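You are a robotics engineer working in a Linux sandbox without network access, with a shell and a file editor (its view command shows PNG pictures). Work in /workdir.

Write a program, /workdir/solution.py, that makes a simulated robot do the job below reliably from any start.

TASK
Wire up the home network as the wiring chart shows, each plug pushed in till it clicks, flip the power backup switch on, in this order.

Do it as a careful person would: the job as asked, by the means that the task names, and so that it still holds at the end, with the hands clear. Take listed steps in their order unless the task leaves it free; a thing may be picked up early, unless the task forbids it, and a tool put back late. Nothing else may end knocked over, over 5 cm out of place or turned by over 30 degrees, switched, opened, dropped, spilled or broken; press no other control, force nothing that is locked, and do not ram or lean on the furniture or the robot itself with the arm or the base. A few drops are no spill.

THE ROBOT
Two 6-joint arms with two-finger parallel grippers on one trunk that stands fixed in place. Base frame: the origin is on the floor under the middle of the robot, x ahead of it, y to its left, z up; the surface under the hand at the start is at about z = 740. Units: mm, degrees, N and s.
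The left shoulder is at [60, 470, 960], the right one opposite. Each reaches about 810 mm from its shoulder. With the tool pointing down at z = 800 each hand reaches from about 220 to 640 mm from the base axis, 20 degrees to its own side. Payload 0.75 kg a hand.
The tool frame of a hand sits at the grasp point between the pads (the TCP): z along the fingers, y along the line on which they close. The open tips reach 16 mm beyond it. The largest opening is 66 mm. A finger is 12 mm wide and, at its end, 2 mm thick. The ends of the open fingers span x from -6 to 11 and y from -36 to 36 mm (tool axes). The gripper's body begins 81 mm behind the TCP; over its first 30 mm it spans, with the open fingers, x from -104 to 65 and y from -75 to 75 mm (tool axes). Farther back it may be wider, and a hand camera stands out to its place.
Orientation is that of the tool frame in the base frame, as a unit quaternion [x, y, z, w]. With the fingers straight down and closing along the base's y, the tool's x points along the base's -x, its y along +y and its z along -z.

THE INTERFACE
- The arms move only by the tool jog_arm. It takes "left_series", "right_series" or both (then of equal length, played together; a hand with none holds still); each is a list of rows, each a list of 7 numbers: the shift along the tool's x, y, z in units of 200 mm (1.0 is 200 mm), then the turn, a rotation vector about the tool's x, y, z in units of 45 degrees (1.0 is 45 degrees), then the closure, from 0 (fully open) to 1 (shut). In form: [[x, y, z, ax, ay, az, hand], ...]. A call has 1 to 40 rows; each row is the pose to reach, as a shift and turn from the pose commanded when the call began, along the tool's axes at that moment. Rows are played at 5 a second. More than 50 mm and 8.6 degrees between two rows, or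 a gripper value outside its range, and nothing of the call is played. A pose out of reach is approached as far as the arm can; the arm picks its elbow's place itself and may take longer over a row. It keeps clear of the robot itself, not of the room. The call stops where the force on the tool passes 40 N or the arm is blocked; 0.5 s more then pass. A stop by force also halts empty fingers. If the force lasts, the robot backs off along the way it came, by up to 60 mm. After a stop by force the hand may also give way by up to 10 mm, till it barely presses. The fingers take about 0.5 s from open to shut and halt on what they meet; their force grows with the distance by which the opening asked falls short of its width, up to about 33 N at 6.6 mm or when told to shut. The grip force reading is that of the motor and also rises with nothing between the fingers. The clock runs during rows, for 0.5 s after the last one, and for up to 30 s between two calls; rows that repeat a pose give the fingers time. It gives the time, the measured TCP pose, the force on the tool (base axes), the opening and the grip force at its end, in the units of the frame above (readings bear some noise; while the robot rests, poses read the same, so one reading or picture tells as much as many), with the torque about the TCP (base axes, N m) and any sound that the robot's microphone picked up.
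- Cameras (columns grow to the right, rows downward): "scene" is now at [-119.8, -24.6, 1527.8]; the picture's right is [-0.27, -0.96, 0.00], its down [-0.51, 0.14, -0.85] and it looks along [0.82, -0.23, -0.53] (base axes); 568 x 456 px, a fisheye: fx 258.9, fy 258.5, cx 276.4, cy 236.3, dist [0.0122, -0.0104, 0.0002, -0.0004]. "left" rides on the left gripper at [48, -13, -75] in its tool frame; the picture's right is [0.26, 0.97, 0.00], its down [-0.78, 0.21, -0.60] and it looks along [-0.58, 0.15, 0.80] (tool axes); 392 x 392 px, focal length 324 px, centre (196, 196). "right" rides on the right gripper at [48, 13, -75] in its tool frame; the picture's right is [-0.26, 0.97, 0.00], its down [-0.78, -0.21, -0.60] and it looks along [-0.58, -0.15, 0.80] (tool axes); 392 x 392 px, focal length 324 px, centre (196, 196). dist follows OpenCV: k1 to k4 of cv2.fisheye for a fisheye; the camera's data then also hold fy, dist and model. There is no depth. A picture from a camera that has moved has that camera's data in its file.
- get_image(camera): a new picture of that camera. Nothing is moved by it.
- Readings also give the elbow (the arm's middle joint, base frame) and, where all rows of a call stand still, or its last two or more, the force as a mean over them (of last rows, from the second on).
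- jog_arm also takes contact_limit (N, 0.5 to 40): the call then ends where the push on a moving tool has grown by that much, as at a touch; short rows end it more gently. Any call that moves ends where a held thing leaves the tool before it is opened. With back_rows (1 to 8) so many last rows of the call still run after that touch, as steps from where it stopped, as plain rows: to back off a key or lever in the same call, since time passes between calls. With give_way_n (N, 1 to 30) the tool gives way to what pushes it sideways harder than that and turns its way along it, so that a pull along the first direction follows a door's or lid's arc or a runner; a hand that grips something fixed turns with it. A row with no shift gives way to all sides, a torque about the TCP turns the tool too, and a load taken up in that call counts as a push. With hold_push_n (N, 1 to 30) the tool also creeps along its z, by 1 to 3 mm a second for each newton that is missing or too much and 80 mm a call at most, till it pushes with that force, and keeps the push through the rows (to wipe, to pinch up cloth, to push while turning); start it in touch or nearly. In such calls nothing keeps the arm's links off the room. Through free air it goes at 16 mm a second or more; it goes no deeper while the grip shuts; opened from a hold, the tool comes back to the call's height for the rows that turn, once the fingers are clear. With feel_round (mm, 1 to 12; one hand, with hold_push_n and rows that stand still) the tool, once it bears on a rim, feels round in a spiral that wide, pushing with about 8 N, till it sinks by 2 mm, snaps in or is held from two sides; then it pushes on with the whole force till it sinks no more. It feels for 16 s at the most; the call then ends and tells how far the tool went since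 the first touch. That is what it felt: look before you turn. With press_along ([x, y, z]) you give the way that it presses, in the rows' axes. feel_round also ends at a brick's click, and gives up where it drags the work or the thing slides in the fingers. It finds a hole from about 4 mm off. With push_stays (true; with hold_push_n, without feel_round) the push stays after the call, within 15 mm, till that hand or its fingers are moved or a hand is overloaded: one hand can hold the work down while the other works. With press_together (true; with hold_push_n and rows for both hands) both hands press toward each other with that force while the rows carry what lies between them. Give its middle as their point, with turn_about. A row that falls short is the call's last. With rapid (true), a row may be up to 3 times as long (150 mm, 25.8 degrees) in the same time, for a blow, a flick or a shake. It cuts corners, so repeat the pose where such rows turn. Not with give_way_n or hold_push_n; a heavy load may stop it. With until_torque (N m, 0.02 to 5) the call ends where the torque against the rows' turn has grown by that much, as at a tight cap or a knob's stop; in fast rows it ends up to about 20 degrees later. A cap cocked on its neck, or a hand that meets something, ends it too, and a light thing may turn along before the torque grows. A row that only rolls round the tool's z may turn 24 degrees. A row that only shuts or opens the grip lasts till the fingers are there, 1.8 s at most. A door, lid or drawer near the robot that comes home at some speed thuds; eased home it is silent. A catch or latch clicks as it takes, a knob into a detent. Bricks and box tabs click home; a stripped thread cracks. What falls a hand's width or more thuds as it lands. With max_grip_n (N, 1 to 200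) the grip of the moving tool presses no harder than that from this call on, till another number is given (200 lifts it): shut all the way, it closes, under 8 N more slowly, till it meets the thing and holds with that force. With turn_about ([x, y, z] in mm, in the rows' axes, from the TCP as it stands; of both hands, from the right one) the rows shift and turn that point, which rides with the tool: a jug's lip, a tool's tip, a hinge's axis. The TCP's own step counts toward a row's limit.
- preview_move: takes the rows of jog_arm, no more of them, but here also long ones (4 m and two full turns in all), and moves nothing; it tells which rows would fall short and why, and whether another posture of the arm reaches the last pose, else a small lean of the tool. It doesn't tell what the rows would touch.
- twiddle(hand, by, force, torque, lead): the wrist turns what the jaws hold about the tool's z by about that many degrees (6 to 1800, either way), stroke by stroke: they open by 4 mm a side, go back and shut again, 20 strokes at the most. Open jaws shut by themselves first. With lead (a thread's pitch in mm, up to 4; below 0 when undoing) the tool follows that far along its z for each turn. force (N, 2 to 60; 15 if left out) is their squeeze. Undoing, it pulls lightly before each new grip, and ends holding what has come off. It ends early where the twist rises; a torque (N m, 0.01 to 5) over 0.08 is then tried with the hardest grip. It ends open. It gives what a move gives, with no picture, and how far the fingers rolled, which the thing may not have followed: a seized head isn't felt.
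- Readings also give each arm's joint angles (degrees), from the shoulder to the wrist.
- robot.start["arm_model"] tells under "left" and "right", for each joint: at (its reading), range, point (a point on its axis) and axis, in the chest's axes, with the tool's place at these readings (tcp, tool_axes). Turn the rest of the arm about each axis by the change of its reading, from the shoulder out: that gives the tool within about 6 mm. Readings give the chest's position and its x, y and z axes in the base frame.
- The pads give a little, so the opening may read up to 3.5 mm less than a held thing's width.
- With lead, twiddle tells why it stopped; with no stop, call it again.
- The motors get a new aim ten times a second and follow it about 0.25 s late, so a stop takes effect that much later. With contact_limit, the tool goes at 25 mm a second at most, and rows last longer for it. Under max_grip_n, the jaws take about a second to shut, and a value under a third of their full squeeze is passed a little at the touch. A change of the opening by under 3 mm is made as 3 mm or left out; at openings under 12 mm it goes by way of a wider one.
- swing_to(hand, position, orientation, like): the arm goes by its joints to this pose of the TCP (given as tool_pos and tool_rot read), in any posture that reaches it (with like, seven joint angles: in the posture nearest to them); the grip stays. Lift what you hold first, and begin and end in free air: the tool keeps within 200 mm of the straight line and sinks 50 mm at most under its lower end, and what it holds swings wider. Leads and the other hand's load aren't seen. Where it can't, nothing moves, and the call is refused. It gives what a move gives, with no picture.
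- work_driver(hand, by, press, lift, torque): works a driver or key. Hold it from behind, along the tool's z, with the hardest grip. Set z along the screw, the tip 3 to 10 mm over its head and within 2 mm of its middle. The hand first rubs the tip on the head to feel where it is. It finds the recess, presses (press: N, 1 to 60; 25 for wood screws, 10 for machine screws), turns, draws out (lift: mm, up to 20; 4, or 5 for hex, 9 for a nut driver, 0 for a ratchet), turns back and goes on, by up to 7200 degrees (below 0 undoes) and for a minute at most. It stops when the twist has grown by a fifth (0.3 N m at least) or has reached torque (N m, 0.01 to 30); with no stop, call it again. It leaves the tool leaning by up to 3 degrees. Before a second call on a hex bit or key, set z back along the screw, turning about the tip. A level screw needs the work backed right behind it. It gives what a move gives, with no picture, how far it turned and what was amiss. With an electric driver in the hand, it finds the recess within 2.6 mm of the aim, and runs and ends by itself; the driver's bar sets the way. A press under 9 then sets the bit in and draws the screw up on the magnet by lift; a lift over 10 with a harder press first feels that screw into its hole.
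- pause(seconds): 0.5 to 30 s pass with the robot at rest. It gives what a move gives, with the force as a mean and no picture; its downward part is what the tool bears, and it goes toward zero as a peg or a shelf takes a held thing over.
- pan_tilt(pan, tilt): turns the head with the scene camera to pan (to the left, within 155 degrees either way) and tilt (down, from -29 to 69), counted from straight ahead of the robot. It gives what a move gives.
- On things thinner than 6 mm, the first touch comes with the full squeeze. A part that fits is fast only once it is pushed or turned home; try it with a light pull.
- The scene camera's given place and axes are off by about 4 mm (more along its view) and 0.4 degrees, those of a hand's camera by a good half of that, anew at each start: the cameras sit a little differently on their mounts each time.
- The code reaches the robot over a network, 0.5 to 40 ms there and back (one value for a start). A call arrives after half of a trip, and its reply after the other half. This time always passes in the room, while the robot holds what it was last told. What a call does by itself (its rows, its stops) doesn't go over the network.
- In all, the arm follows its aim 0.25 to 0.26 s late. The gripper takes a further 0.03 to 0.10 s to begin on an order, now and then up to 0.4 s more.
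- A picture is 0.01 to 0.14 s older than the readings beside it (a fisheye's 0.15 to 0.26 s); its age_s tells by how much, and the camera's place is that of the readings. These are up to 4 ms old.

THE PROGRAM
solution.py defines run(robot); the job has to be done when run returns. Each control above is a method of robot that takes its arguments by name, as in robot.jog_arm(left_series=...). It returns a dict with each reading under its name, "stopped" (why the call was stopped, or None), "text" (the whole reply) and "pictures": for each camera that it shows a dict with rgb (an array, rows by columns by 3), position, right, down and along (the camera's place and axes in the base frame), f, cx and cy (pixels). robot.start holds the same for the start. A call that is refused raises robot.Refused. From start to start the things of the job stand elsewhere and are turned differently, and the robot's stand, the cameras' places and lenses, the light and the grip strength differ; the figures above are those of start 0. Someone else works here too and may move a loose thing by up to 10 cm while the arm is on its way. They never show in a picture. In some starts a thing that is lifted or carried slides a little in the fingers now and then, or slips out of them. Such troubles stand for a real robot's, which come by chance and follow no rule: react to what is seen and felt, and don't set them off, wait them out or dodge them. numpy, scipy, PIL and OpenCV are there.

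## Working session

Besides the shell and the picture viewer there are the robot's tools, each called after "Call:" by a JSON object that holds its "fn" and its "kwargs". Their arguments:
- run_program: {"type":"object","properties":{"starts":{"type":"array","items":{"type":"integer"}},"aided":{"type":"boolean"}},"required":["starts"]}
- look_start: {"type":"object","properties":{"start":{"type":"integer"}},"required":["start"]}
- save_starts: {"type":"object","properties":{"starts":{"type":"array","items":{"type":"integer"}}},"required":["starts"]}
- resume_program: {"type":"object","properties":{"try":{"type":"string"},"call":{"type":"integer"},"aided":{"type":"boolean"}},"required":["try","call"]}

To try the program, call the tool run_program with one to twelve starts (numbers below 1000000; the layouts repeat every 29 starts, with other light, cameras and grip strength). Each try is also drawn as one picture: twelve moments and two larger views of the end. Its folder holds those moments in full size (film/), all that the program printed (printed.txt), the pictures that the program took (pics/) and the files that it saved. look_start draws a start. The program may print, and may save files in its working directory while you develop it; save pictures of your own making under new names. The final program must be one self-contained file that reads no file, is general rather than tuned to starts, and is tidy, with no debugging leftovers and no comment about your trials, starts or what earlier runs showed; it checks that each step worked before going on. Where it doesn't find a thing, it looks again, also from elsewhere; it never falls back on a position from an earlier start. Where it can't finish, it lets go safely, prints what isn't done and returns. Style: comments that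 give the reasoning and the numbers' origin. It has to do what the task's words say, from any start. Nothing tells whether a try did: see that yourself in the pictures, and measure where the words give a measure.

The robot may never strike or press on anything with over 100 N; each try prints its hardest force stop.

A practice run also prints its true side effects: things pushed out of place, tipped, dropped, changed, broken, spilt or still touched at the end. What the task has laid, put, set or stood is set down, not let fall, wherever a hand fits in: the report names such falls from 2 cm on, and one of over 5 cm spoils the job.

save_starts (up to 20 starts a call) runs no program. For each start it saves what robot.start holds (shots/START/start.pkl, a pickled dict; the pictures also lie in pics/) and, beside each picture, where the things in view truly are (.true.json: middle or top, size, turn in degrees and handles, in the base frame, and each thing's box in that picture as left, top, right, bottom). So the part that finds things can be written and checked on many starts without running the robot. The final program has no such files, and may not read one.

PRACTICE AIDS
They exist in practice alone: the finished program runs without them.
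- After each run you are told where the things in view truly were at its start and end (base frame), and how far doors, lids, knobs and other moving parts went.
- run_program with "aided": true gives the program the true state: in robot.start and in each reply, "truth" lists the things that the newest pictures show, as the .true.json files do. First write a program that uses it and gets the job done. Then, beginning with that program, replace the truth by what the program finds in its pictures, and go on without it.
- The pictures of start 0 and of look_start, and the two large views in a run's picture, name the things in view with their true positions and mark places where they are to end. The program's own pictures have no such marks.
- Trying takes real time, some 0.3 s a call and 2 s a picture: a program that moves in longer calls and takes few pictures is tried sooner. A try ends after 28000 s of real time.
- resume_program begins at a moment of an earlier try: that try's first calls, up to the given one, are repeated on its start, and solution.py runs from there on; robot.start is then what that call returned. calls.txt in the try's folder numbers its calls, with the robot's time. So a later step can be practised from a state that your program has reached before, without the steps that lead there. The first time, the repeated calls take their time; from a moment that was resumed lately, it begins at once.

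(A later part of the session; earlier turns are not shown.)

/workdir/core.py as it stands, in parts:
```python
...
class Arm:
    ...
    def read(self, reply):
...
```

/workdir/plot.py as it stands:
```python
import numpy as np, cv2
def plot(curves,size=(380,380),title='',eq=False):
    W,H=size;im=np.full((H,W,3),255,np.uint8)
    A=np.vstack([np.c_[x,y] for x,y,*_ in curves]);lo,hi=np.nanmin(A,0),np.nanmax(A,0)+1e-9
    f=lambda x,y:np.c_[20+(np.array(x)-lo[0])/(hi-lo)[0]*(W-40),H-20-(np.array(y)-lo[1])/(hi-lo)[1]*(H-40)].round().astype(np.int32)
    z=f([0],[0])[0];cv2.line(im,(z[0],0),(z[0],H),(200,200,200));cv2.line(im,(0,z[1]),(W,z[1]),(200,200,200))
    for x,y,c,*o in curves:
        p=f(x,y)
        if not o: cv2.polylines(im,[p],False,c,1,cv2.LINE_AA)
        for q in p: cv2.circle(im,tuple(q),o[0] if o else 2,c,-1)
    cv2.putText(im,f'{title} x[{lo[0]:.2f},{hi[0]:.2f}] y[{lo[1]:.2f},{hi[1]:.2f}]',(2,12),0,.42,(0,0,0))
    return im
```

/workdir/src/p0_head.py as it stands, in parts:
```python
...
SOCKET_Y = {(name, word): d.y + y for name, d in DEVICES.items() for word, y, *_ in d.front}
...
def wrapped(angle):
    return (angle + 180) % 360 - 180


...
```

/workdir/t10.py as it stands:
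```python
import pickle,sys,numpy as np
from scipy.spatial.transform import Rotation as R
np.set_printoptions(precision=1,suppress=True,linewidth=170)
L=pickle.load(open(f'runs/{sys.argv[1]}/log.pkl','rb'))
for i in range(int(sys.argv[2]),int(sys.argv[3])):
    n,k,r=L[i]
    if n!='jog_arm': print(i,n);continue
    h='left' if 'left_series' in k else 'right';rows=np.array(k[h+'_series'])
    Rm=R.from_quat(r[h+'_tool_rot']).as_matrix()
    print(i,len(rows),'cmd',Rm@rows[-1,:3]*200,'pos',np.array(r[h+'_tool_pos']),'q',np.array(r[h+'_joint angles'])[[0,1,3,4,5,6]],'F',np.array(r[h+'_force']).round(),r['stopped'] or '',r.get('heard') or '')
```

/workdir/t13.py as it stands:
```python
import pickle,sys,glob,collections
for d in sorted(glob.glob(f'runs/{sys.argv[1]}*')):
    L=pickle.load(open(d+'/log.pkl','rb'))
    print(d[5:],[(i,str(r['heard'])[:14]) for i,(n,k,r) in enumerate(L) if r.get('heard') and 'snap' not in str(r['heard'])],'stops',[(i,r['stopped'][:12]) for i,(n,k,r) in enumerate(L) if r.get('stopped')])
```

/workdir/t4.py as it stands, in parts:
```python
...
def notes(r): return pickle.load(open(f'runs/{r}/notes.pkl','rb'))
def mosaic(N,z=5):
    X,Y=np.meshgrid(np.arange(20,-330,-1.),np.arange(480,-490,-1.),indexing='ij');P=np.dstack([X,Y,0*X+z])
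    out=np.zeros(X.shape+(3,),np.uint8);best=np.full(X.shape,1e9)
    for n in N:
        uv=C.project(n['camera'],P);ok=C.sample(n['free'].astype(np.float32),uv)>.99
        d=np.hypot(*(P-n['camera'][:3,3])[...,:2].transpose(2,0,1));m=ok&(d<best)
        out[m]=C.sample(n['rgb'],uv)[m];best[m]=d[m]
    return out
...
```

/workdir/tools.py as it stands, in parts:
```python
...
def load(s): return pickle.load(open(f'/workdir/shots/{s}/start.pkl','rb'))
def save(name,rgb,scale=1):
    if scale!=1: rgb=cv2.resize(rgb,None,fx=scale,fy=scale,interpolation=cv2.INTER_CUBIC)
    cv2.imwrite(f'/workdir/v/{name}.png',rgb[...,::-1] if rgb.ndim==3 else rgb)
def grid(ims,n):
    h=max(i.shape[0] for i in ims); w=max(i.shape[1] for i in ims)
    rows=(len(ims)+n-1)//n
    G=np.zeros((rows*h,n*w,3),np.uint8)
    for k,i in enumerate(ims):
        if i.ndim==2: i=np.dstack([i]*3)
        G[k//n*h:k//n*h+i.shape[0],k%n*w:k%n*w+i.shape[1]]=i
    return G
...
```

View /workdir/start0/pics/000_scene.png

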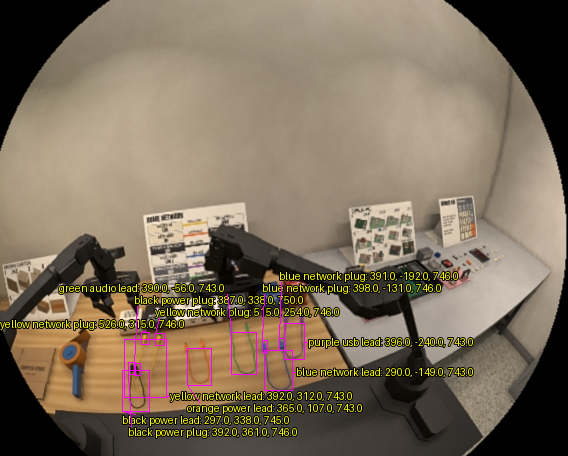

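```bash
cd /workdir; cat t4.py; cat t6.py | head -30; cat tools.py | head -40; python tr.py 020 -a | head -120
```

```text
from tools import *
import core as C, sys
def notes(r): return pickle.load(open(f'runs/{r}/notes.pkl','rb'))
def mosaic(N,z=5):
    X,Y=np.meshgrid(np.arange(20,-330,-1.),np.arange(480,-490,-1.),indexing='ij');P=np.dstack([X,Y,0*X+z])
    out=np.zeros(X.shape+(3,),np.uint8);best=np.full(X.shape,1e9)
    for n in N:
        uv=C.project(n['camera'],P);ok=C.sample(n['free'].astype(np.float32),uv)>.99
        d=np.hypot(*(P-n['camera'][:3,3])[...,:2].transpose(2,0,1));m=ok&(d<best)
        out[m]=C.sample(n['rgb'],uv)[m];best[m]=d[m]
    return out
if __name__=='__main__':
    ims=[]
    for s in range(10):
        N=[n for n in notes(f'018_start{s}') if n['tag']=='survey'];ims.append(mosaic(N))
        print(s,[(n['hand'][0],n['count']) for n in N])
    save('a',grid(ims,2))
from t4 import *
from plot import plot
COL=dict(yellow=(200,170,0),orange=(255,90,0),black=(0,0,0),blue=(0,80,255),purple=(150,0,200),green=(0,160,0),table=(200,200,200))
NOSE=dict(yellow=13,blue=13,orange=10,black=10,purple=9,green=14)
def tpose(t,origin):
    c=t['name'].split()[0]
    return C.pose(t['centre']-origin,C.turn(z=t['yaw']+90)@C.turn(y=90-t['tilt']))@C.pose((-(NOSE[c]-10)/2,0,0))
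def tablemask(n):
    r=C.PIXEL_RAYS@n['camera'][:3,:3].T;e=n['camera'][:3,3]
    P=e+r*(-e[2]/np.minimum(r[...,2:],-1e-3))
    return n['free']&(P[...,0]<-6)&(P[...,0]>-320)&(P[...,1]>-450)&(P[...,1]<480)
if __name__=='__main__':
  S={c:[] for c in COL};rng=np.random.default_rng(0);T=[]
  for s in range(10):
    for n in notes(f'018_start{s}'):
        m=tablemask(n);im=n['rgb'].astype(np.float32);tab=np.median(im[m],0);T.append(tab)
        f=lambda p:np.log((p+8)/(tab+8))
        S['table'].append(f(im[m][rng.integers(m.sum(),size=150)]))
        for t in n['truth']:
            if t['name'].endswith('plug'):
                P=C.apply(tpose(t,n['origin']),rng.uniform(-1,1,(25,3))*[10,3,3]);u=C.project(n['camera'],P).round().astype(int)
                u=u[(u>=0).all(1)&(u<392).all(1)];u=u[n['free'][u[:,1],u[:,0]]]
                S[t['name'].split()[0]].append(f(im[u[:,1],u[:,0]]))
  S={c:np.vstack(v) for c,v in S.items()};pickle.dump(S,open('col.pkl','wb'))
  T=np.array(T);print(np.percentile(T[:,1],[0,50,100]),np.percentile(T[:,0]/T[:,1],[0,50,100]),np.percentile(T[:,2]/T[:,1],[0,50,100]))
  for c,v in S.items(): print(c,np.percentile(np.c_[v[:,0]-v[:,1],v[:,2]-v[:,1],v.mean(1)],[2,50,98],axis=0).T.round(2).tolist())
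  a=plot([(v[:,0]-v[:,1],v[:,2]-v[:,1],COL[c],1) for c,v in list(S.items())[::-1]],(800,700),'R-G,B-G')
  b=plot([(v[:,2]-v[:,0],v.mean(1),COL[c],1) for c,v in list(S.items())[::-1]],(800,700),'B-R,L')
  save('a',np.hstack([a,b]))
import pickle, json, numpy as np, cv2, glob, os
def load(s): return pickle.load(open(f'/workdir/shots/{s}/start.pkl','rb'))
def save(name,rgb,scale=1):
    if scale!=1: rgb=cv2.resize(rgb,None,fx=scale,fy=scale,interpolation=cv2.INTER_CUBIC)
    cv2.imwrite(f'/workdir/v/{name}.png',rgb[...,::-1] if rgb.ndim==3 else rgb)
def grid(ims,n):
    h=max(i.shape[0] for i in ims); w=max(i.shape[1] for i in ims)
    rows=(len(ims)+n-1)//n
    G=np.zeros((rows*h,n*w,3),np.uint8)
    for k,i in enumerate(ims):
        if i.ndim==2: i=np.dstack([i]*3)
        G[k//n*h:k//n*h+i.shape[0],k%n*w:k%n*w+i.shape[1]]=i
    return G
def rd(p): return cv2.imread(p)[...,::-1].copy()
def project(c,P):
    P=np.asarray(P,float)-np.array(c['position'])
    x=P@np.array(c['right']);y=P@np.array(c['down']);z=P@np.array(c['along'])
    if c.get('model')=='fisheye':
        r=np.hypot(x,y)+1e-9;t=np.arctan2(r,z);k=c['dist']
        td=t*(1+k[0]*t**2+k[1]*t**4+k[2]*t**6+k[3]*t**8)
        return np.stack([c['f']*td*x/r+c['cx'],c['fy']*td*y/r+c['cy']],-1)
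    return np.stack([c['f']*x/z+c['cx'],c['f']*y/z+c['cy']],-1)
def ortho(c,z,x0,x1,y0,y1,s=1):
    X,Y=np.meshgrid(np.arange(x1,x0,-1/s),np.arange(y1,y0,-1/s),indexing='ij')
    uv=project(c,np.dstack([X,Y,0*X+z])).astype(np.float32)
    return cv2.remap(c['rgb'],uv[...,0],uv[...,1],cv2.INTER_CUBIC)
020_start0 [900] H 12 m 1 b 0
   [48] SWEEP 0 n=12
   [63] yellow [-34 169] yaw -11 pri 0.2 left p23 22 room [14 14] cov 0 end 1 [-11 0 0] H
   [116] yellow [-23 230] yaw 6 pri 0.2 left p23 304 room [14 14] cov 0 end 2 [6 -2 -1] H
   [169] green [-44 -175] yaw -2 pri 1.4 right p22 -392.5 room [14 14] cov 0 end 1 [-2 1 -1] H
   [224] green [-56 -133] yaw 42 pri 0.2 right p22 -219 room [14 14] cov 0 end 2 [41 1 -13] H
   [276] purple [-43 -332] yaw -21 pri 0.1 right p22 -175 room [14 14] cov 0 end 1 [-21 -1 -1] H
   [326] purple [-41 -365] yaw -38 pri 0.9 right p26 -300 room [14 14] cov 0 end 2 [-38 -1 -1] m H
   [392] blue [-144 -241] yaw -17 pri 4.3 right p26 None room [13 4] cov 10 end 1 [-17 1 -2] lay [-150 -128] 2
   [423] blue [-150 -134] yaw 4 pri 2.6 left p36 -22 room [2 8] cov 2 end 1 [5 -5 4] H
   [475] blue [-135 -227] yaw -68 pri 2.4 right p38 -131 room [11 0] cov 4 end 2 [-69 -2 -3] H
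   [531] black [-127 231] yaw 10 pri 2.2 left p22 66 room [0 14] cov 1 end 1 [11 2 6] H
   [582] black [-154 248] yaw 63 pri -0.1 left p22 135 room [14 8] cov 0 end 2 [63 0 4] H
   [630] orange [-92 61] yaw 6 pri 4.2 left p22 None room [0 2] cov 7 end 1 [6 1 1] lay [-140 168] 46
   [661] orange [-140 169] yaw 46 pri 4.4 left p22 None room [1 2] cov 3 end 1 [46 -2 3] lay [-120 200] 48
   [692] orange [-121 200] yaw 47 pri 0.8 left p22 256 room [14 14] cov 0 end 1 [47 -1 2] H
   [746] orange [-110 109] yaw -47 pri 3.3 left p22 185 room [1 2] cov 2 end 2 [-47 7 0] s s s !plug would not go in lay [-80 176] -21
   [860] orange [-82 171] yaw -27 pri 2.8 left p22 185 room [14 3] cov 0 end 2 [-26 4 3] H
020_start1 [832] H 12 m 2 b 3
   [48] SWEEP 0 n=11
   [66] purple [-73 -355] yaw 24 pri 0.0 right p22 -175 room [14 14] cov 0 end 1 [24 0 -1] m H
   [138] black [-63 252] yaw 15 pri 0.8 left p22 66 room [14 14] cov 0 end 1 [15 0 3] H
   [194] black [-114 238] yaw 58 pri 0.4 left p22 135 room [14 14] cov 0 end 2 [58 2 4] b H
   [258] yellow [-115 103] yaw 12 pri 1.2 left p23 22 room [14 14] cov 0 end 1 [13 1 1] H
   [311] yellow [-127 164] yaw 17 pri 0.0 left p22 304 room [14 14] cov 0 end 2 [18 -1 0] H
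   [358] orange [-92 63] yaw -2 pri 1.8 left p22 256 room [1 0] cov 2 end 1 [-2 -1 7] b H
   [423] orange [-102 61] yaw -63 pri 0.2 left p22 185 room [14 14] cov 0 end 2 [-62 2 10] H
   [473] purple [-73 -367] yaw -36 pri 1.0 right p22 -300 room [14 14] cov 0 end 2 [-36 0 -2] H
   [519] blue [-109 -248] yaw -18 pri 2.1 right p26 None room [14 14] cov 0 end 1 [-18 2 -4] lay [-170 -48] 56
   [552] blue [-169 -45] yaw 55 pri 0.3 left p25 -22 room [14 14] cov 0 end 1 [56 6 0] s m H
   [656] blue [-62 -242] yaw -37 pri 0.6 right p30 -131 room [14 14] cov 0 end 2 [-38 6 -2] H
   [706] green [-125 -91] yaw -12 pri 2.5 right p22 -219 room [14 14] cov 0 end 1 [-12 2 -3] H
   [759] green [-55 -228] yaw -7 pri 0.2 right p22 -392.5 room [12 14] cov 0 end 2 [-8 1 0] b b H
020_start2 [985] H 12 m 0 b 2
   [48] SWEEP 0 n=12
   [65] orange [-36 29] yaw -12 pri -1.0 left p22 256 room [14 14] cov 0 end 1 [-12 1 2] H
   [124] blue [-120 -230] yaw -0 pri 0.1 right p38 -22 room [14 14] cov 0 end 1 [0 -1 0] s H
   [208] yellow [-99 83] yaw -17 pri 0.8 left p42 22 room [14 0] cov 0 end 1 [-17 1 1] s s H
   [321] black [-44 324] yaw -12 pri -0.3 left p30 66 room [14 14] cov 0 end 1 [-12 0 5] s H
   [402] yellow [-76 145] yaw 22 pri -0.4 left p23 304 room [14 14] cov 0 end 2 [23 1 0] H
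   [450] green [-68 -185] yaw -23 pri 2.0 right p22 -392.5 room [14 14] cov 0 end 1 [-24 -1 -11] b H
   [518] green [-50 -180] yaw 43 pri -1.0 right p22 -219 room [14 14] cov 0 end 2 [42 2 -1] H
   [571] purple [-52 -320] yaw 16 pri -0.4 right p26 -175 room [14 14] cov 0 end 1 [17 -2 -1] H
   [620] purple [-36 -343] yaw -32 pri 0.1 right p26 -300 room [14 14] cov 0 end 2 [-32 0 -2] H
   [669] black [-62 274] yaw 40 pri 7.7 left p22 135 room [12 2] cov 10 end 2 [39 -3 10] !plug has shifted in the fing lay [-130 320] 68
   [701] black [-125 302] yaw 79 pri 1.7 left p22 135 room [14 2] cov 0 end 2 [81 12 6] b s s s !plug would not go in lay [-140 304] 84
   [828] black [-121 276] yaw 69 pri 5.0 left p22 135 room [14 0] cov 2 end 2 [70 9 3] H
   [873] SWEEP 1 n=2
   [891] orange [-105 26] yaw -66 pri 0.4 left p22 185 room [0 14] cov 0 end 2 [-65 2 2] H
   [941] blue [-160 -218] yaw -79 pri 1.4 right p22 -131 room [0 0] cov 5 end 2 [-79 -1 -2] H
020_start3 [972] H 11 m 1 b 0
   [48] SWEEP 0 n=12
   [63] black [-69 217] yaw -2 pri 0.4 left p22 66 room [14 14] cov 0 end 1 [-1 2 5] H
   [114] yellow [-102 162] yaw -1 pri -0.1 left p23 304 room [14 14] cov 0 end 1 [-1 1 1] H
   [166] orange [-71 17] yaw 34 pri -0.1 left p22 256 room [14 14] cov 0 end 1 [34 1 2] H
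   [219] green [-54 -168] yaw 35 pri 0.2 right p22 -392.5 room [14 14] cov 0 end 1 [35 1 -1] H
   [275] green [-80 -147] yaw 56 pri 0.5 right p22 -219 room [14 14] cov 0 end 2 [56 3 0] s H
   [362] blue [-49 -260] yaw 13 pri 1.2 right p42 -22 room [14 14] cov 0 end 1 [12 1 -4] s s s !plug would not go in lay [-130 8] 35
   [486] purple [-184 -149] yaw 48 pri 1.8 right p22 -175 room [0 14] cov 3 end 1 [47 2 -1] H
   [536] purple [-169 -385] yaw -68 pri 0.2 right p22 -300 room [14 14] cov 0 end 2 [-68 3 0] H
   [583] blue [-94 -164] yaw -24 pri 1.6 right p22 -131 room [14 7] cov 0 end 1 [-24 3 -2] m H
   [657] black [-127 304] yaw 83 pri 1.3 left p21 135 room [1 0] cov 4 end 2 [85 10 24] H
   [709] orange [-70 35] yaw -59 pri -0.0 left p22 185 room [14 14] cov 0 end 2 [-58 1 1] H
   [760] yellow [-89 100] yaw -51 pri 1.2 left p30 22 room [4 14] cov 0 end 2 [-51 3 1] s s s !plug would not go in lay [-120 80] -64
   [882] yellow [-121 78] yaw -69 pri 2.6 left p30 22 room [1 14] cov 0 end 2 [-63 2 0] s H
   [968] blue [-120 10] yaw 54 pri 2.8 right p42 -22 room [14 14] cov 0 end 2 [55 0 5]
020_start4 [822] H 12 m 2 b 0
   [48] SWEEP 0 n=12
   [63] yellow [-51 187] yaw -17 pri -0.0 left p23 304 room [14 14] cov 0 end 1 [-17 -2 1] H
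   [116] yellow [-68 128] yaw -26 pri 0.5 left p23 22 room [14 14] cov 0 end 2 [-26 0 -1] H
   [169] purple [-121 -331] yaw 2 pri 0.4 right p22 -175 room [14 14] cov 0 end 1 [2 0 -1] H
   [218] green [-104 -128] yaw 2 pri 0.8 right p22 -392.5 room [14 14] cov 0 end 1 [2 -1 -2] H
   [277] green [-114 -102] yaw 61 pri 1.0 right p22 -219 room [14 14] cov 0 end 2 [60 6 -4] s s H
   [395] black [-123 224] yaw -14 pri 1.8 left p22 66 room [0 14] cov 2 end 1 [-14 0 5] m H
   [474] black [-98 231] yaw 56 pri -0.0 left p22 135 room [14 14] cov 0 end 2 [56 1 5] H
   [523] orange [-106 47] yaw -8 pri 1.9 left p22 256 room [1 14] cov 9 end 1 [-8 0 3] H
   [578] orange [-148 58] yaw -67 pri 0.2 left p22 185 room [1 14] cov 0 end 2 [-67 1 11] H
   [625] purple [-55 -397] yaw -55 pri 8.9 right p34 -300 room [3 0] cov 9 end 2 [-55 2 0] m H
   [692] blue [-162 -226] yaw -11 pri 3.5 right p26 None room [0 0] cov 4 end 1 [-12 1 -1] lay [-160 -168] -12
   [725] blue [-155 -170] yaw -9 pri 2.6 left p42 -22 room [2 0] cov 4 end 1 [-8 1 7] H
   [779] blue [-166 -223] yaw -82 pri 0.8 right p34 -131 room [14 14] cov 0 end 2 [-81 0 -1] H
020_start5 [857] H 11 m 1 b 0
   [48] SWEEP 0 n=12
   [63] black [-163 219] yaw 13 pri 0.1 left p22 66 room [10 14] cov 0 end 1 [13 1 4] H
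   [112] yellow [-72 252] yaw 9 pri 0.1 left p23 304 room [14 14] cov 0 end 1 [9 -1 0] H
   [162] orange [-98 14] yaw 16 pri 0.1 left p22 256 room [14 14] cov 0 end 1 [17 1 2] H
   [216] yellow [-62 190] yaw 8 pri -0.5 left p23 22 room [14 14] cov 0 end 2 [8 -1 0] H
   [267] black [-112 286] yaw 79 pri 1.6 left p22 135 room [14 0] cov 4 end 2 [80 13 0] H
   [318] orange [-145 11] yaw -96 pri 0.1 left p22 185 room [14 14] cov 0 end 2 [-96 2 22] H
   [366] green [-42 -176] yaw 8 pri 1.6 right p22 -392.5 room [14 14] cov 0 end 1 [8 0 0] H
   [418] green [-69 -129] yaw 37 pri 0.7 right p22 -219 room [14 14] cov 0 end 2 [37 1 0] H
   [469] purple [-46 -368] yaw -20 pri 0.8 right p26 -175 room [14 14] cov 0 end 1 [-20 0 -2] H
   [518] purple [-59 -375] yaw -45 pri 0.4 right p26 -300 room [14 6] cov 0 end 2 [-46 1 -1] m H
   [587] blue [-150 -227] yaw -48 pri 1.7 left p42 -22 room [0 0] cov 7 end 1 [-48 1 0] s H
   [675] blue [-152 -225] yaw -72 pri 8.8 right p38 -131 room [2 4] cov 7 end 2 [-72 -1 -2] !fingers closed to 0.0 mm
   [696] blue [-119 -218] yaw -63 pri 11.7 right p38 None room [0 0] cov 18 end 2 [-64 2 -1] !fingers closed to 15.4 mm
   [717] blue [-137 -233] yaw -74 pri 13.2 right p38 None room [0 0] cov 11 end 2 [-75 -1 1] !fingers closed to 9.0 mm
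   [739] SWEEP 1 n=0
   [753] SWEEP 2 n=0
   [766] SWEEP 3 n=0
   [779] SWEEP 4 n=0
   [792] SWEEP 5 n=0
   [805] SWEEP 6 n=0
   [818] SWEEP 7 n=0
   [831] SWEEP 8 n=0
   [844] SWEEP 9 n=0
020_start6 [742] H 12 m 1 b 1
   [48] SWEEP 0 n=12
   [63] orange [-53 49] yaw 32 pri -0.8 left p22 256 room [14 14] cov 0 end 1 [32 -1 1] H
   [115] blue [-157 -110] yaw -7 pri 0.0 left p30 -22 room [14 14] cov 0 end 1 [-7 -1 0] m H
   [188] green [-38 -200] yaw 25 pri -0.1 right p22 -392.5 room [14 14] cov 0 end 1 [25 4 -6] H
   [243] green [-65 -146] yaw 52 pri -0.5 right p22 -219 room [14 14] cov 0 end 2 [51 2 -2] H
   [295] blue [-150 -177] yaw -74 pri -0.0 right p34 -131 room [14 14] cov 0 end 2 [-74 2 -3] H
   [351] yellow [-92 123] yaw 15 pri -0.1 left p22 22 room [14 0] cov 0 end 1 [16 -1 0] H
   [402] black [-44 318] yaw 29 pri 4.6 left p22 135 room [14 14] cov 0 end 1 [29 1 2] H
   [454] black [-112 292] yaw 60 pri -0.0 left p22 66 room [14 14] cov 0 end 2 [59 1 5] H
   [502] yellow [-107 183] yaw 32 pri 1.9 left p23 304 room [5 0] cov 6 end 2 [32 -2 0] H
   [554] purple [-135 -363] yaw -8 pri 7.2 right p22 -175 room [0 2] cov 13 end 1 [-8 -1 -2] H
   [604] purple [-144 -375] yaw -74 pri 0.2 right p22 -300 room [14 14] cov 0 end 2 [-74 2 -3] b H
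   [657] SWEEP 1 n=1
```

```bash
cd /workdir; cat > t15.py <<'E'
from t4 import *
ims=[]
run=sys.argv[1]
for s in sys.argv[2:]:
    N=notes(f'{run}_start{s}');k=[i for i,n in enumerate(N) if n['tag']=='take'][0]
    m=mosaic([n for n in N[:k] if n['tag']=='look'][:-1])
    m=(255*(m/255.)**.7).astype(np.uint8)
    for y in C.SOCKET_Y.values(): cv2.circle(m,(int(480-y),10),4,(255,255,255),-1)
    cv2.putText(m,f's{s}',(3,340),0,.7,(255,255,0),2)
    ims.append(cv2.resize(m,None,fx=.8,fy=.8,interpolation=cv2.INTER_AREA))
save('a',grid(ims,2))
E
python t15.py 020 0 1 2 3 4 5 6 7
```

```text
(no output)
```

View /workdir/v/a.png

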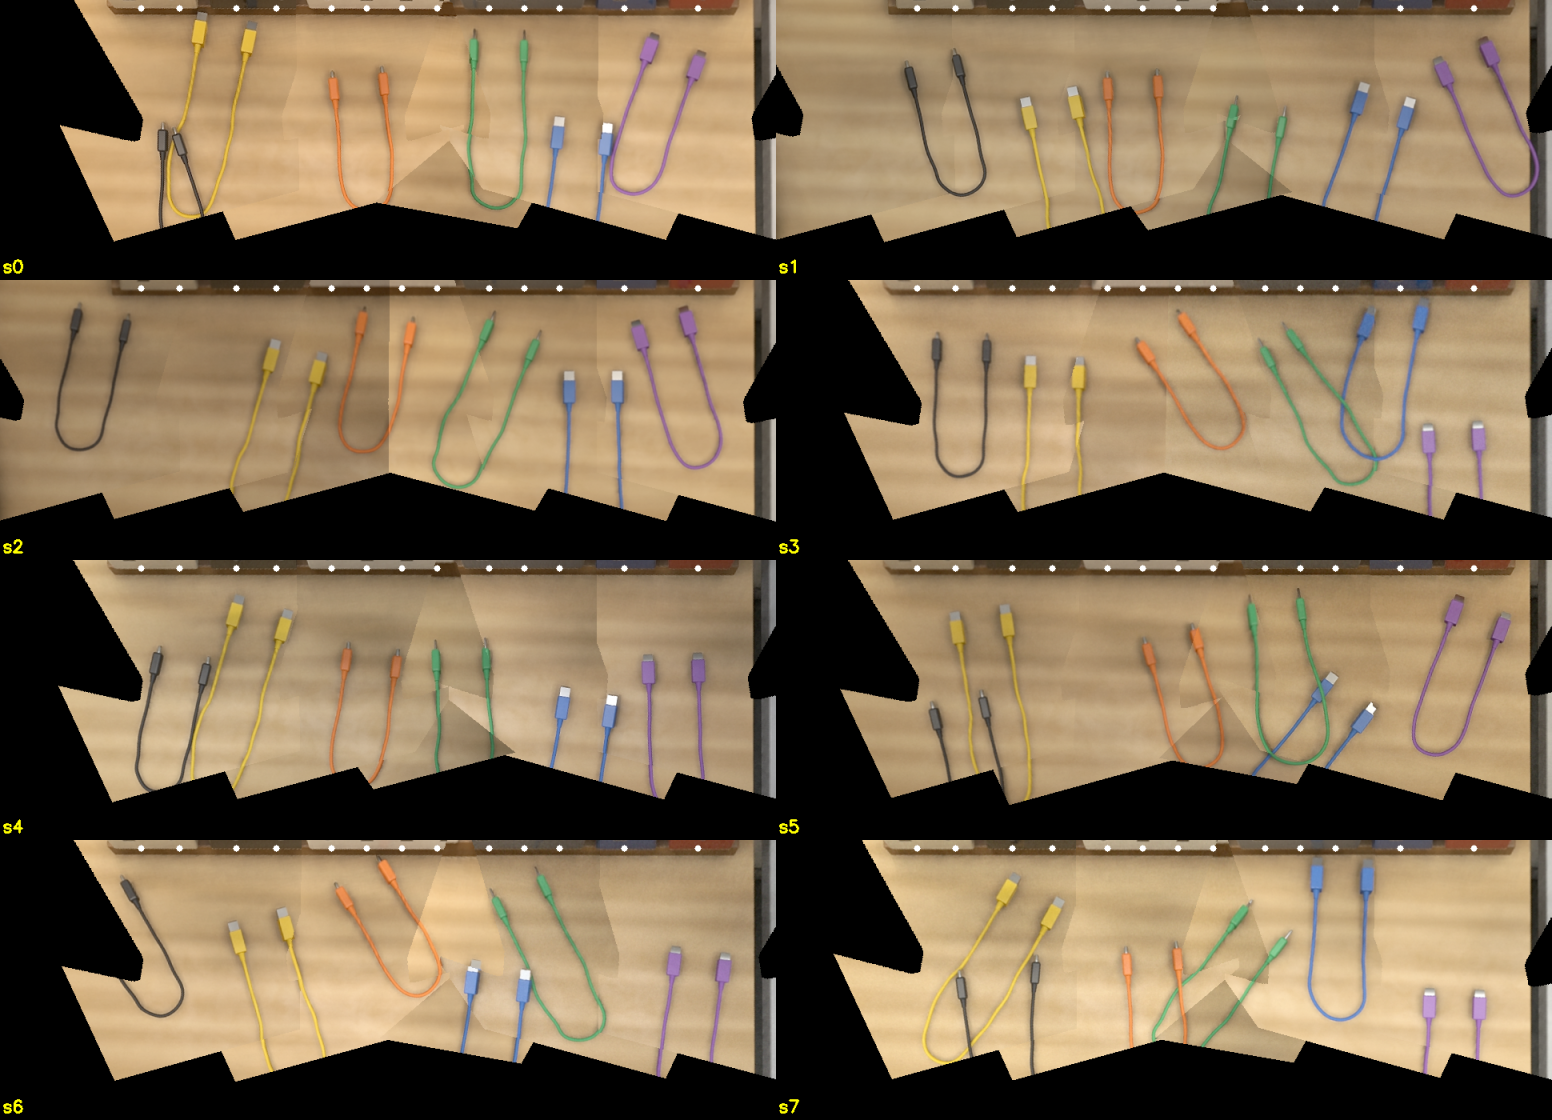

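View /workdir/runs/020_start2/film.png

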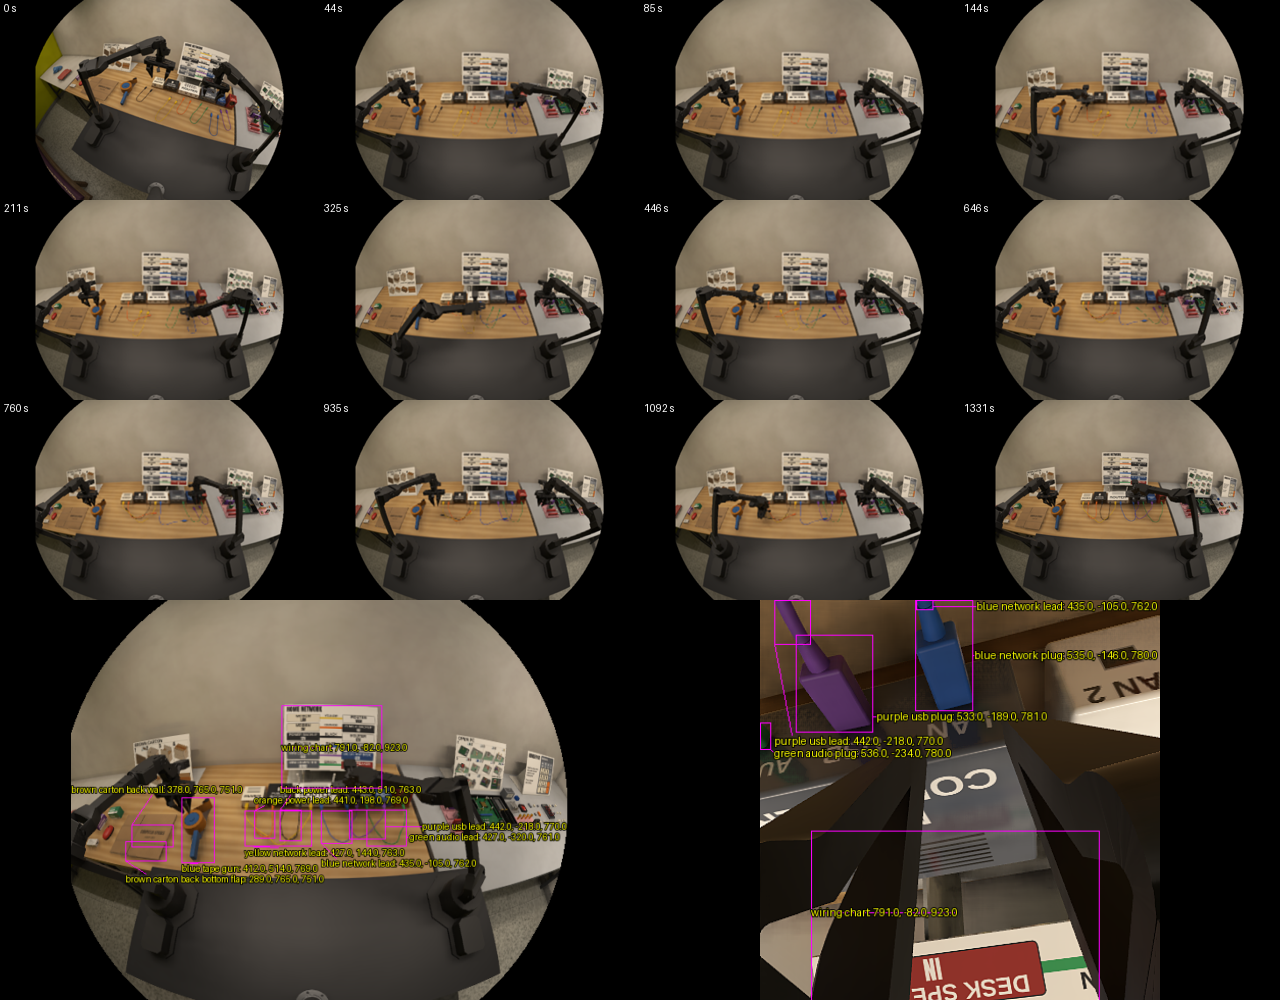

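```bash
cd /workdir; grep -n -A14 '^\[760\]' runs/020_start3/trace.txt; python t10.py 020_start3 782 845 | cut -c1-170
```

```text
57:[760] TAKE yellow [-89. 100.] yaw -51 cost 0.3 pri 1.2 left p30 22 room [ 4 14] cov 0 end 2
58-[764]   lies [-51   3   1] err [-0.4 -0.2  1.6  3. ] (('router', 'WAN'), 30)
59-[776]   held w13.3 d [ 0.1 -0.1  0.1 -0.   0.4] err [-0.8 -0.2  1.9  3. ]
60-[803]   push stuck [0. 0.] [-0.7 -0.8] x -4.8
61-[806]   held w13.3 d [ 0.  -0.1  0.   0.   0.5] err [-0.5 -0.6  1.3  3. ]
62-[835]   push stuck [0.25 1.  ] [ 0.  -0.4] x -4.6
63-[838]   held w13.3 d [ 0.  -0.2  0.  -0.1  0.1] err [-0.7 -0.4  1.6  3. ]
64-[866]   push stuck [0.25 1.  ] [0.3 1.9] x -5.0
65-[868]   SETBACK the plug would not go in
66-[868]   lay [-120.   80.] -64
67-[882] TAKE yellow [-121.   78.] yaw -69 cost 0.3 pri 2.6 left p30 22 room [ 1 14] cov 0 end 2
68-[886]   lies [-63   2   0] err [-0.4 -0.3  1.4  2. ] (('router', 'WAN'), 30)
69-[898]   held w13.3 d [ 0.3 -0.   0.4 -1.3  0.8] err [ 0.2 -0.3  0.5  3. ]
70-[928]   push stuck [0. 0.] [ 0.6 -0.7] x -3.8
71-[931]   held w13.3 d [ 0.2  0.1  0.3 -1.3  0.5] err [0.5 0.5 0.5 2. ]
782 3 cmd [ 3.4 -0.1  0.1] pos [507.6  54.1 791.5] q [ 50.5  52.4  64.  -32.6  48.4  71.4] F [-5.  4.  2.]  
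783 3 cmd [ 3.5 -0.1  0.4] pos [510.8  53.7 790.9] q [ 50.3  52.8  63.2 -32.5  48.5  71. ] F [-7.  7.  2.]  
784 3 cmd [1.5 0.1 0.7] pos [511.6  53.7 791.4] q [ 50.2  52.9  63.  -32.4  48.5  70.8] F [-9.  9.  1.]  
785 3 cmd [1.5 0.  0.5] pos [513.5  53.3 792.2] q [ 50.   52.9  62.9 -32.5  48.1  70.6] F [-5.  5.  2.]  
786 3 cmd [1.5 0.3 0.1] pos [514.8  53.8 792.3] q [ 49.9  52.9  62.8 -32.3  48.1  70.4] F [-10.   8.   2.]  
787 3 cmd [1.2 0.1 0.1] pos [516.4  53.4 791.6] q [ 49.8  53.2  62.3 -32.2  48.1  70.1] F [-10.   9.   2.]  
788 3 cmd [ 1.6 -0.2 -0.3] pos [517.2  53.4 792.2] q [ 49.7  53.3  62.  -32.   48.4  70. ] F [-12.  10.   4.]  
789 3 cmd [2.1 0.7 1. ] pos [518.   53.8 792.6] q [ 49.6  53.4  61.7 -31.8  48.5  69.7] F [-7.  4.  4.]  
790 3 cmd [2.1 0.8 1. ] pos [518.2  53.8 792.5] q [ 49.6  53.4  61.7 -31.8  48.5  69.7] F [-8.  3.  4.]  
791 3 cmd [3.3 1.6 1.8] pos [518.8  53.9 792.5] q [ 49.5  53.5  61.7 -31.9  48.4  69.7] F [-12.   7.   2.]  
792 3 cmd [2.4 1.  1.1] pos [519.7  53.8 792.2] q [ 49.5  53.5  61.5 -32.   48.4  69.5] F [-16.  10.   2.]  
793 3 cmd [1.8 0.3 0.2] pos [520.   53.9 792.2] q [ 49.5  53.6  61.5 -31.9  48.4  69.2] F [-18.  11.   2.]  
794 3 cmd [3.1 1.5 1.7] pos [521.8  54.1 792.2] q [ 49.4  53.8  61.2 -32.2  48.4  69.3] F [-20.  14.   2.]  
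795 3 cmd [-0.2 -0.8 -1.1] pos [522.2  54.  792.2] q [ 49.4  53.9  60.9 -32.2  48.6  69.3] F [-22.  14.   3.]  
796 3 cmd [2.9 1.3 1.5] pos [522.3  53.9 792.3] q [ 49.4  53.9  60.9 -32.1  48.6  69.3] F [-22.  14.   4.]  
797 3 cmd [3.5 1.8 2.1] pos [522.5  53.7 792.3] q [ 49.3  54.   60.6 -31.9  48.7  69.1] F [-19.   5.   3.]  
798 3 cmd [3.4 1.5 1.8] pos [522.9  53.5 792.3] q [ 49.3  54.1  60.4 -32.   48.8  69.1] F [-24.   9.   3.]  
799 3 cmd [2.9 1.2 1.4] pos [523.6  53.6 792.2] q [ 49.3  54.3  60.2 -32.   49.   69.1] F [-31.  16.   3.]  
800 3 cmd [2.2 1.  0.8] pos [523.9  53.7 792.2] q [ 49.3  54.4  60.  -32.   49.1  68.8] F [-32.  17.   4.]  
801 3 cmd [3.2 1.7 1.6] pos [524.3  53.4 792.2] q [ 49.3  54.5  59.8 -32.   49.2  68.8] F [-35.  18.   4.]  
802 3 cmd [2.9 1.2 1.4] pos [524.5  53.4 792.2] q [ 49.3  54.5  59.8 -32.1  49.2  68.8] F [-31.  10.   3.]  
803 3 cmd [-29.6 -17.7  -8.8] pos [524.4  53.3 792.5] q [ 49.3  54.6  59.5 -31.8  49.6  68.8] F [-9.  9.  2.]  
804 7 cmd [-7.4 -3.  10. ] pos [523.9  53.6 792.4] q [ 49.4  54.2  60.5 -32.7  48.7  69.6] F [ 14. -12.  -4.]  
805 10 cmd [-49.9  -0.8   0.3] pos [471.5  55.7 786.7] q [ 53.6  48.3  73.4 -36.6  45.6  78.8] F [ 7. -8. -4.]  
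806 get_image
807 4 cmd [ 19.6   4.1 -12. ] pos [488.8  53.2 797.5] q [ 52.   49.   69.6 -34.4  46.5  74.9] F [-4.  6.  2.]  
808 3 cmd [ 3.5  0.3 -1.7] pos [492.   53.1 796.8] q [ 51.7  49.5  68.9 -34.1  46.5  74.4] F [-6.  8.  2.]  
809 3 cmd [ 3.5  0.4 -1.4] pos [495.8  54.1 796.1] q [ 51.4  49.8  68.2 -33.9  46.5  73.8] F [-6.  7.  2.]  
810 3 cmd [ 3.5  0.  -1.1] pos [499.5  52.9 793.9] q [ 51.1  50.6  67.  -33.5  46.8  72.9] F [-6.  8.  2.]  
811 3 cmd [ 3.5  0.5 -0.2] pos [502.6  52.1 794. ] q [ 50.9  51.3  65.7 -32.9  47.4  72. ] F [-6.  7.  1.]  
812 3 cmd [ 3.5  0.9 -0.2] pos [505.3  52.3 793.5] q [ 50.7  51.6  65.  -32.7  47.5  71.6] F [-7.  9.  3.]  
813 3 cmd [3.5 0.8 0. ] pos [508.5  52.8 793.4] q [ 50.4  52.   64.3 -32.4  47.6  71. ] F [-8.  9.  1.]  
814 3 cmd [1.5 0.6 0.1] pos [509.6  53.5 793.7] q [ 50.2  52.   64.2 -32.4  47.7  70.9] F [-8.  9.  2.]  
815 3 cmd [ 1.5  0.3 -0.1] pos [511.2  54.7 793.3] q [ 50.1  52.1  64.1 -32.4  47.7  70.7] F [-8.  8.  2.]  
816 3 cmd [ 1.5 -0.2  0.1] pos [513.3  54.5 793.9] q [ 50.   52.2  64.1 -32.9  47.2  71. ] F [-3.  1.  2.]  
817 3 cmd [ 1.5 -0.  -0.3] pos [513.6  55.  792.5] q [ 50.   52.4  63.9 -33.   47.5  71.3] F [-8.  8.  3.]  
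818 3 cmd [ 1.5 -0.3  0.3] pos [515.7  54.6 792.7] q [ 49.8  53.   62.6 -32.2  48.2  70.1] F [-9.  9.  2.]  
819 3 cmd [ 1.2  0.  -0.1] pos [516.4  54.  792.2] q [ 49.8  53.2  62.3 -32.1  48.4  70. ] F [-9.  9.  2.]  
820 3 cmd [2.3 0.5 0.7] pos [517.5  54.  792.6] q [ 49.6  53.4  61.8 -31.8  48.6  69.5] F [-11.  10.   2.]  
821 3 cmd [1.5 0.2 0.4] pos [517.6  54.  792.7] q [ 49.6  53.4  61.6 -31.6  48.7  69.2] F [-10.  10.   1.]  
822 3 cmd [3.6 1.6 1.6] pos [519.5  53.8 792.4] q [ 49.6  53.7  61.2 -31.9  48.9  69.5] F [-12.   8.   2.]  
823 3 cmd [-0.4 -1.2 -1.6] pos [519.6  53.7 792.4] q [ 49.6  53.7  61.1 -31.9  48.8  69.5] F [-13.   8.   4.]  
824 3 cmd [3.6 1.7 2. ] pos [519.9  53.8 792.4] q [ 49.5  53.7  61.1 -31.7  48.8  69.2] F [-16.  11.   3.]  
825 3 cmd [3.2 1.4 1.7] pos [521.5  54.1 792.4] q [ 49.3  53.9  60.7 -31.7  48.9  68.8] F [-11.   6.   1.]  
826 3 cmd [ 0.3 -0.4 -0.8] pos [521.9  53.8 792.3] q [ 49.3  54.   60.6 -31.7  48.9  69.1] F [-17.  12.   4.]  
827 3 cmd [2.9 1.2 1.4] pos [522.5  53.8 792.3] q [ 49.3  54.1  60.3 -31.7  49.1  69. ] F [-21.  14.   3.]  
828 3 cmd [2.5 1.1 1.1] pos [522.8  53.7 792.4] q [ 49.3  54.3  59.9 -31.4  49.4  68.6] F [-17.   7.   6.]  
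829 3 cmd [3.2 1.4 1.7] pos [523.3  53.8 792.6] q [ 49.3  54.5  59.6 -31.5  49.7  68.7] F [-24.  14.   3.]  
830 3 cmd [2.7 1.4 1.5] pos [523.6  53.7 792.6] q [ 49.3  54.6  59.3 -31.5  50.   68.6] F [-26.  15.   3.]  
831 3 cmd [3.2 1.5 1.6] pos [523.8  53.4 792.3] q [ 49.3  54.6  59.3 -31.6  49.9  68.6] F [-18.   2.   6.]  
832 3 cmd [3.3 1.4 1.5] pos [524.2  53.4 792.4] q [ 49.3  54.6  59.3 -31.8  49.8  68.9] F [-23.   5.   2.]  
833 3 cmd [2.8 1.5 1.5] pos [524.3  53.4 792.3] q [ 49.3  54.6  59.3 -31.9  49.7  68.9] F [-26.   8.   3.]  
834 3 cmd [3.6 2.  1.9] pos [524.8  53.6 792.4] q [ 49.3  54.7  59.3 -32.   49.7  68.8] F [-27.   6.   3.]  
835 3 cmd [-31.  -21.   -6.4] pos [524.7  53.5 792.6] q [ 49.3  54.7  59.2 -31.9  49.9  68.9] F [-7.  7.  2.]  
836 7 cmd [-7.4 -3.1  9.9] pos [523.1  53.9 792.6] q [ 49.5  54.2  60.4 -32.7  49.1  70. ] F [ 15. -12.  -5.]  
837 10 cmd [-49.1  -0.6   0.4] pos [470.3  55.1 789. ] q [ 53.7  48.1  73.3 -36.4  46.1  78.7] F [ 8. -9. -3.]  
838 get_image
839 4 cmd [ 20.8   4.7 -14.3] pos [489.6  52.4 797.5] q [ 52.   49.1  69.3 -34.2  46.4  75. ] F [-6.  8.  1.]  
840 3 cmd [ 3.5  0.8 -1.7] pos [493.5  51.9 796.9] q [ 51.7  49.8  68.1 -33.7  46.8  74. ] F [-7.  7.  2.]  
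841 3 cmd [ 3.5  1.  -1.4] pos [496.3  52.  795.3] q [ 51.4  50.3  67.4 -33.5  46.8  73.5] F [-7.  8.  2.]  
842 3 cmd [ 3.5  1.  -0.7] pos [499.5  53.1 794.6] q [ 51.1  50.6  67.  -33.3  46.8  73. ] F [-7.  9.  1.]  
843 3 cmd [ 3.5  0.5 -0.5] pos [502.9  53.6 793.4] q [ 50.9  51.2  66.1 -33.3  47.2  72.8] F [-8.  8.  1.]  
844 3 cmd [ 3.5  0.3 -0. ] pos [506.9  53.4 793.3] q [ 50.5  51.9  64.6 -32.7  47.8  71.8] F [-8.  9.  2.]  
```

```bash
cd /workdir; cat > t16.py <<'E'
from t6 import *
import re
from scipy.spatial.transform import Rotation as R
np.set_printoptions(precision=1,suppress=True,linewidth=170)
rows=[]
for d in sorted(glob.glob(f'runs/{sys.argv[1]}*')):
    r=d[5:];N={n['call']:n for n in notes(r)};L=pickle.load(open(d+'/log.pkl','rb'))
    T=open(d+'/trace.txt').read().splitlines()
    for i,l in enumerate(T):
        if ' push ' in l and ('home' in l or 'stuck' in l):
            c=int(l[1:l.index(']')]);h=int(T[i-1][1:T[i-1].index(']')]);n=N[h];col=n['held'][0]
            P=n['tool']@n['held'][1]
            tt=[t for t in n['truth'] if t['name'].startswith(col) and t['name'].endswith('plug') and np.linalg.norm(t['centre']-n['origin']-P[:3,3])<25]
            if not tt: continue
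            t=tt[0];e=R.from_matrix(P[:3,:3]).as_euler('ZYX',degrees=True)
            F=np.array([L[k][2][n['hand']+'_force'] for k in range(h+2,c)])
            f0=np.median(F[:8,0]);
            rows.append((col[:3],l.split()[2][:1].upper(),r[-1],c,n['hand'][0],round(np.degrees(np.arccos(-n['tool'][2,2]))),round(e[1]-(90-t['tilt'])),round(C.wrapped(e[0]-t['yaw']-90)),round(f0-F[:,0].min()),c-h,int(C.SOCKET_Y[min(C.SOCKET_Y,key=lambda s:abs(C.SOCKET_Y[s]-P[1,3]))])))
for col in ('yel','blu','pur','gre','ora','bla'):
    print(col,' | '.join(f"{x[1]} s{x[2]} y{x[10]}{x[4]} p{x[5]} t{x[6]} w{x[7]} F{x[8]}" for x in sorted(rows,key=lambda x:x[8]) if x[0]==col))
E
python t16.py 020
```

```text
yel H s2 y304l p22 t2 w1 F12 | H s3 y304l p22 t3 w2 F14 | H s6 y304l p22 t1 w1 F14 | H s0 y304l p23 t-2 w-1 F15 | H s5 y22l p22 t0 w1 F15 | H s4 y304l p22 t-2 w1 F16 | H s5 y304l p22 t0 w-1 F16 | H s0 y22l p23 t1 w-1 F17 | H s1 y22l p22 t2 w1 F17 | H s3 y22l p29 t2 w1 F17 | H s1 y304l p22 t0 w-1 F18 | H s2 y22l p46 t4 w-1 F18 | H s6 y22l p23 t0 w1 F18 | H s4 y22l p22 t2 w2 F19 | H s7 y22l p22 t1 w1 F19 | S s2 y22l p42 t2 w1 F20 | S s3 y22l p30 t3 w0 F20 | H s7 y304l p23 t1 w1 F20 | S s3 y22l p30 t3 w0 F22 | S s2 y22l p42 t2 w0 F23 | S s3 y22l p30 t4 w-1 F26 | S s3 y22l p30 t3 w0 F27
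blu H s1 y-22l p25 t-1 w0 F13 | H s1 y-131r p30 t2 w1 F14 | H s4 y-131r p34 t0 w0 F15 | H s6 y-22l p29 t0 w-1 F15 | H s2 y-131r p22 t0 w1 F16 | H s3 y-131r p21 t2 w0 F16 | H s0 y-131r p39 t-1 w0 F18 | H s4 y-22l p42 t2 w-1 F18 | H s5 y-22l p40 t2 w1 F18 | H s0 y-22l p34 t1 w1 F19 | S s3 y-22r p42 t2 w0 F19 | H s6 y-131r p34 t2 w-1 F19 | H s7 y-131r p42 t0 w-1 F19 | H s2 y-22r p37 t2 w-1 F20 | H s7 y-22l p30 t0 w0 F20 | S s2 y-22r p38 t5 w0 F23 | S s3 y-22r p42 t2 w0 F23 | S s3 y-22r p42 t3 w-1 F25 | S s5 y-22l p43 t3 w-1 F25 | S s1 y-22l p26 t0 w-1 F26
pur H s1 y-175r p21 t0 w0 F14 | H s2 y-175r p22 t-1 w-1 F14 | H s2 y-300r p26 t-1 w0 F14 | H s0 y-300r p23 t-1 w0 F15 | H s1 y-300r p22 t1 w0 F15 | H s5 y-175r p27 t1 w-1 F15 | H s3 y-300r p22 t3 w0 F16 | H s5 y-300r p24 t0 w0 F16 | H s0 y-175r p22 t0 w2 F17 | H s4 y-300r p36 t-1 w0 F17 | H s6 y-175r p22 t0 w0 F18 | H s6 y-300r p21 t1 w0 F18 | H s7 y-175r p30 t0 w-1 F18 | H s7 y-300r p22 t5 w-1 F18 | H s3 y-175r p22 t2 w0 F19 | H s4 y-175r p22 t1 w2 F19
gre H s1 y-219r p22 t2 w0 F14 | H s2 y-219r p23 t2 w0 F14 | H s0 y-392r p22 t1 w0 F15 | H s3 y-392r p22 t1 w0 F16 | H s0 y-219r p22 t2 w0 F17 | H s1 y-392r p23 t1 w0 F17 | H s2 y-392r p23 t-1 w1 F17 | H s4 y-392r p22 t-1 w0 F17 | H s4 y-219r p22 t1 w0 F17 | H s5 y-219r p22 t1 w0 F17 | H s6 y-219r p23 t2 w-1 F17 | H s7 y-392r p22 t2 w0 F17 | H s5 y-392r p23 t1 w0 F18 | S s7 y-219r p22 t6 w0 F19 | S s7 y-219r p23 t8 w0 F20 | H s6 y-392r p23 t4 w0 F21 | S s7 y-219r p22 t2 w0 F21 | H s3 y-219r p20 t3 w0 F22 | S s7 y-219r p22 t7 w0 F22 | S s7 y-219r p22 t8 w1 F22 | S s7 y-219r p21 t8 w-1 F23 | S s7 y-219r p21 t5 w-1 F23 | S s7 y-219r p21 t6 w-1 F24 | S s7 y-219r p22 t2 w-1 F24 | S s7 y-219r p21 t6 w-2 F24 | S s4 y-219r p20 t2 w-1 F25 | S s7 y-219r p21 t3 w-1 F25 | S s7 y-219r p21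 t6 w-2 F25 | S s7 y-219r p21 t6 w-2 F25 | S s7 y-219r p21 t5 w-1 F25 | S s7 y-219r p21 t4 w-2 F25 | S s7 y-219r p21 t6 w-2 F26 | S s7 y-219r p21 t4 w-1 F26 | S s3 y-219r p22 t5 w0 F27 | S s7 y-219r p23 t7 w0 F27 | S s7 y-219r p21 t9 w-2 F27 | S s7 y-219r p23 t8 w0 F27 | S s7 y-219r p21 t4 w-1 F28 | S s7 y-219r p21 t5 w-1 F28 | S s4 y-219r p22 t5 w0 F29 | S s7 y-219r p21 t5 w-1 F29 | S s7 y-219r p22 t5 w-1 F29
ora H s6 y185l p22 t3 w1 F14 | H s0 y256l p22 t1 w1 F15 | H s1 y185l p22 t3 w-1 F15 | H s2 y185l p23 t3 w0 F16 | H s6 y256l p22 t0 w0 F16 | H s1 y256l p26 t2 w1 F17 | H s4 y256l p22 t1 w1 F17 | H s7 y256l p22 t0 w0 F17 | H s0 y185l p23 t1 w0 F18 | H s2 y256l p22 t1 w0 F18 | H s3 y256l p22 t2 w0 F18 | H s4 y185l p22 t-1 w-1 F18 | H s3 y185l p23 t2 w0 F19 | H s5 y256l p22 t2 w1 F19 | H s5 y185l p23 t3 w97 F19 | H s7 y185l p21 t4 w1 F21 | S s7 y185l p22 t8 w0 F25 | S s0 y185l p23 t7 w0 F28 | S s0 y185l p22 t6 w1 F29 | S s0 y185l p21 t8 w1 F31
bla H s0 y66l p22 t2 w0 F15 | H s1 y66l p23 t1 w0 F15 | H s5 y66l p23 t2 w0 F16 | H s6 y66l p22 t3 w-1 F17 | H s0 y135l p22 t0 w0 F18 | H s2 y66l p29 t3 w0 F18 | H s2 y135l p22 t-3 w-1 F18 | H s4 y66l p22 t1 w0 F18 | H s5 y135l p22 t5 w0 F18 | H s6 y135l p23 t2 w1 F18 | H s7 y66l p23 t4 w1 F18 | H s3 y135l p22 t4 w0 F19 | H s4 y135l p22 t1 w0 F19 | H s1 y135l p23 t0 w0 F20 | H s3 y66l p23 t2 w0 F20 | H s7 y135l p23 t-1 w0 F21 | S s2 y135l p21 t8 w1 F22 | S s2 y66l p30 t3 w0 F23 | S s2 y135l p21 t7 w0 F28 | S s2 y135l p21 t7 w1 F28
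```

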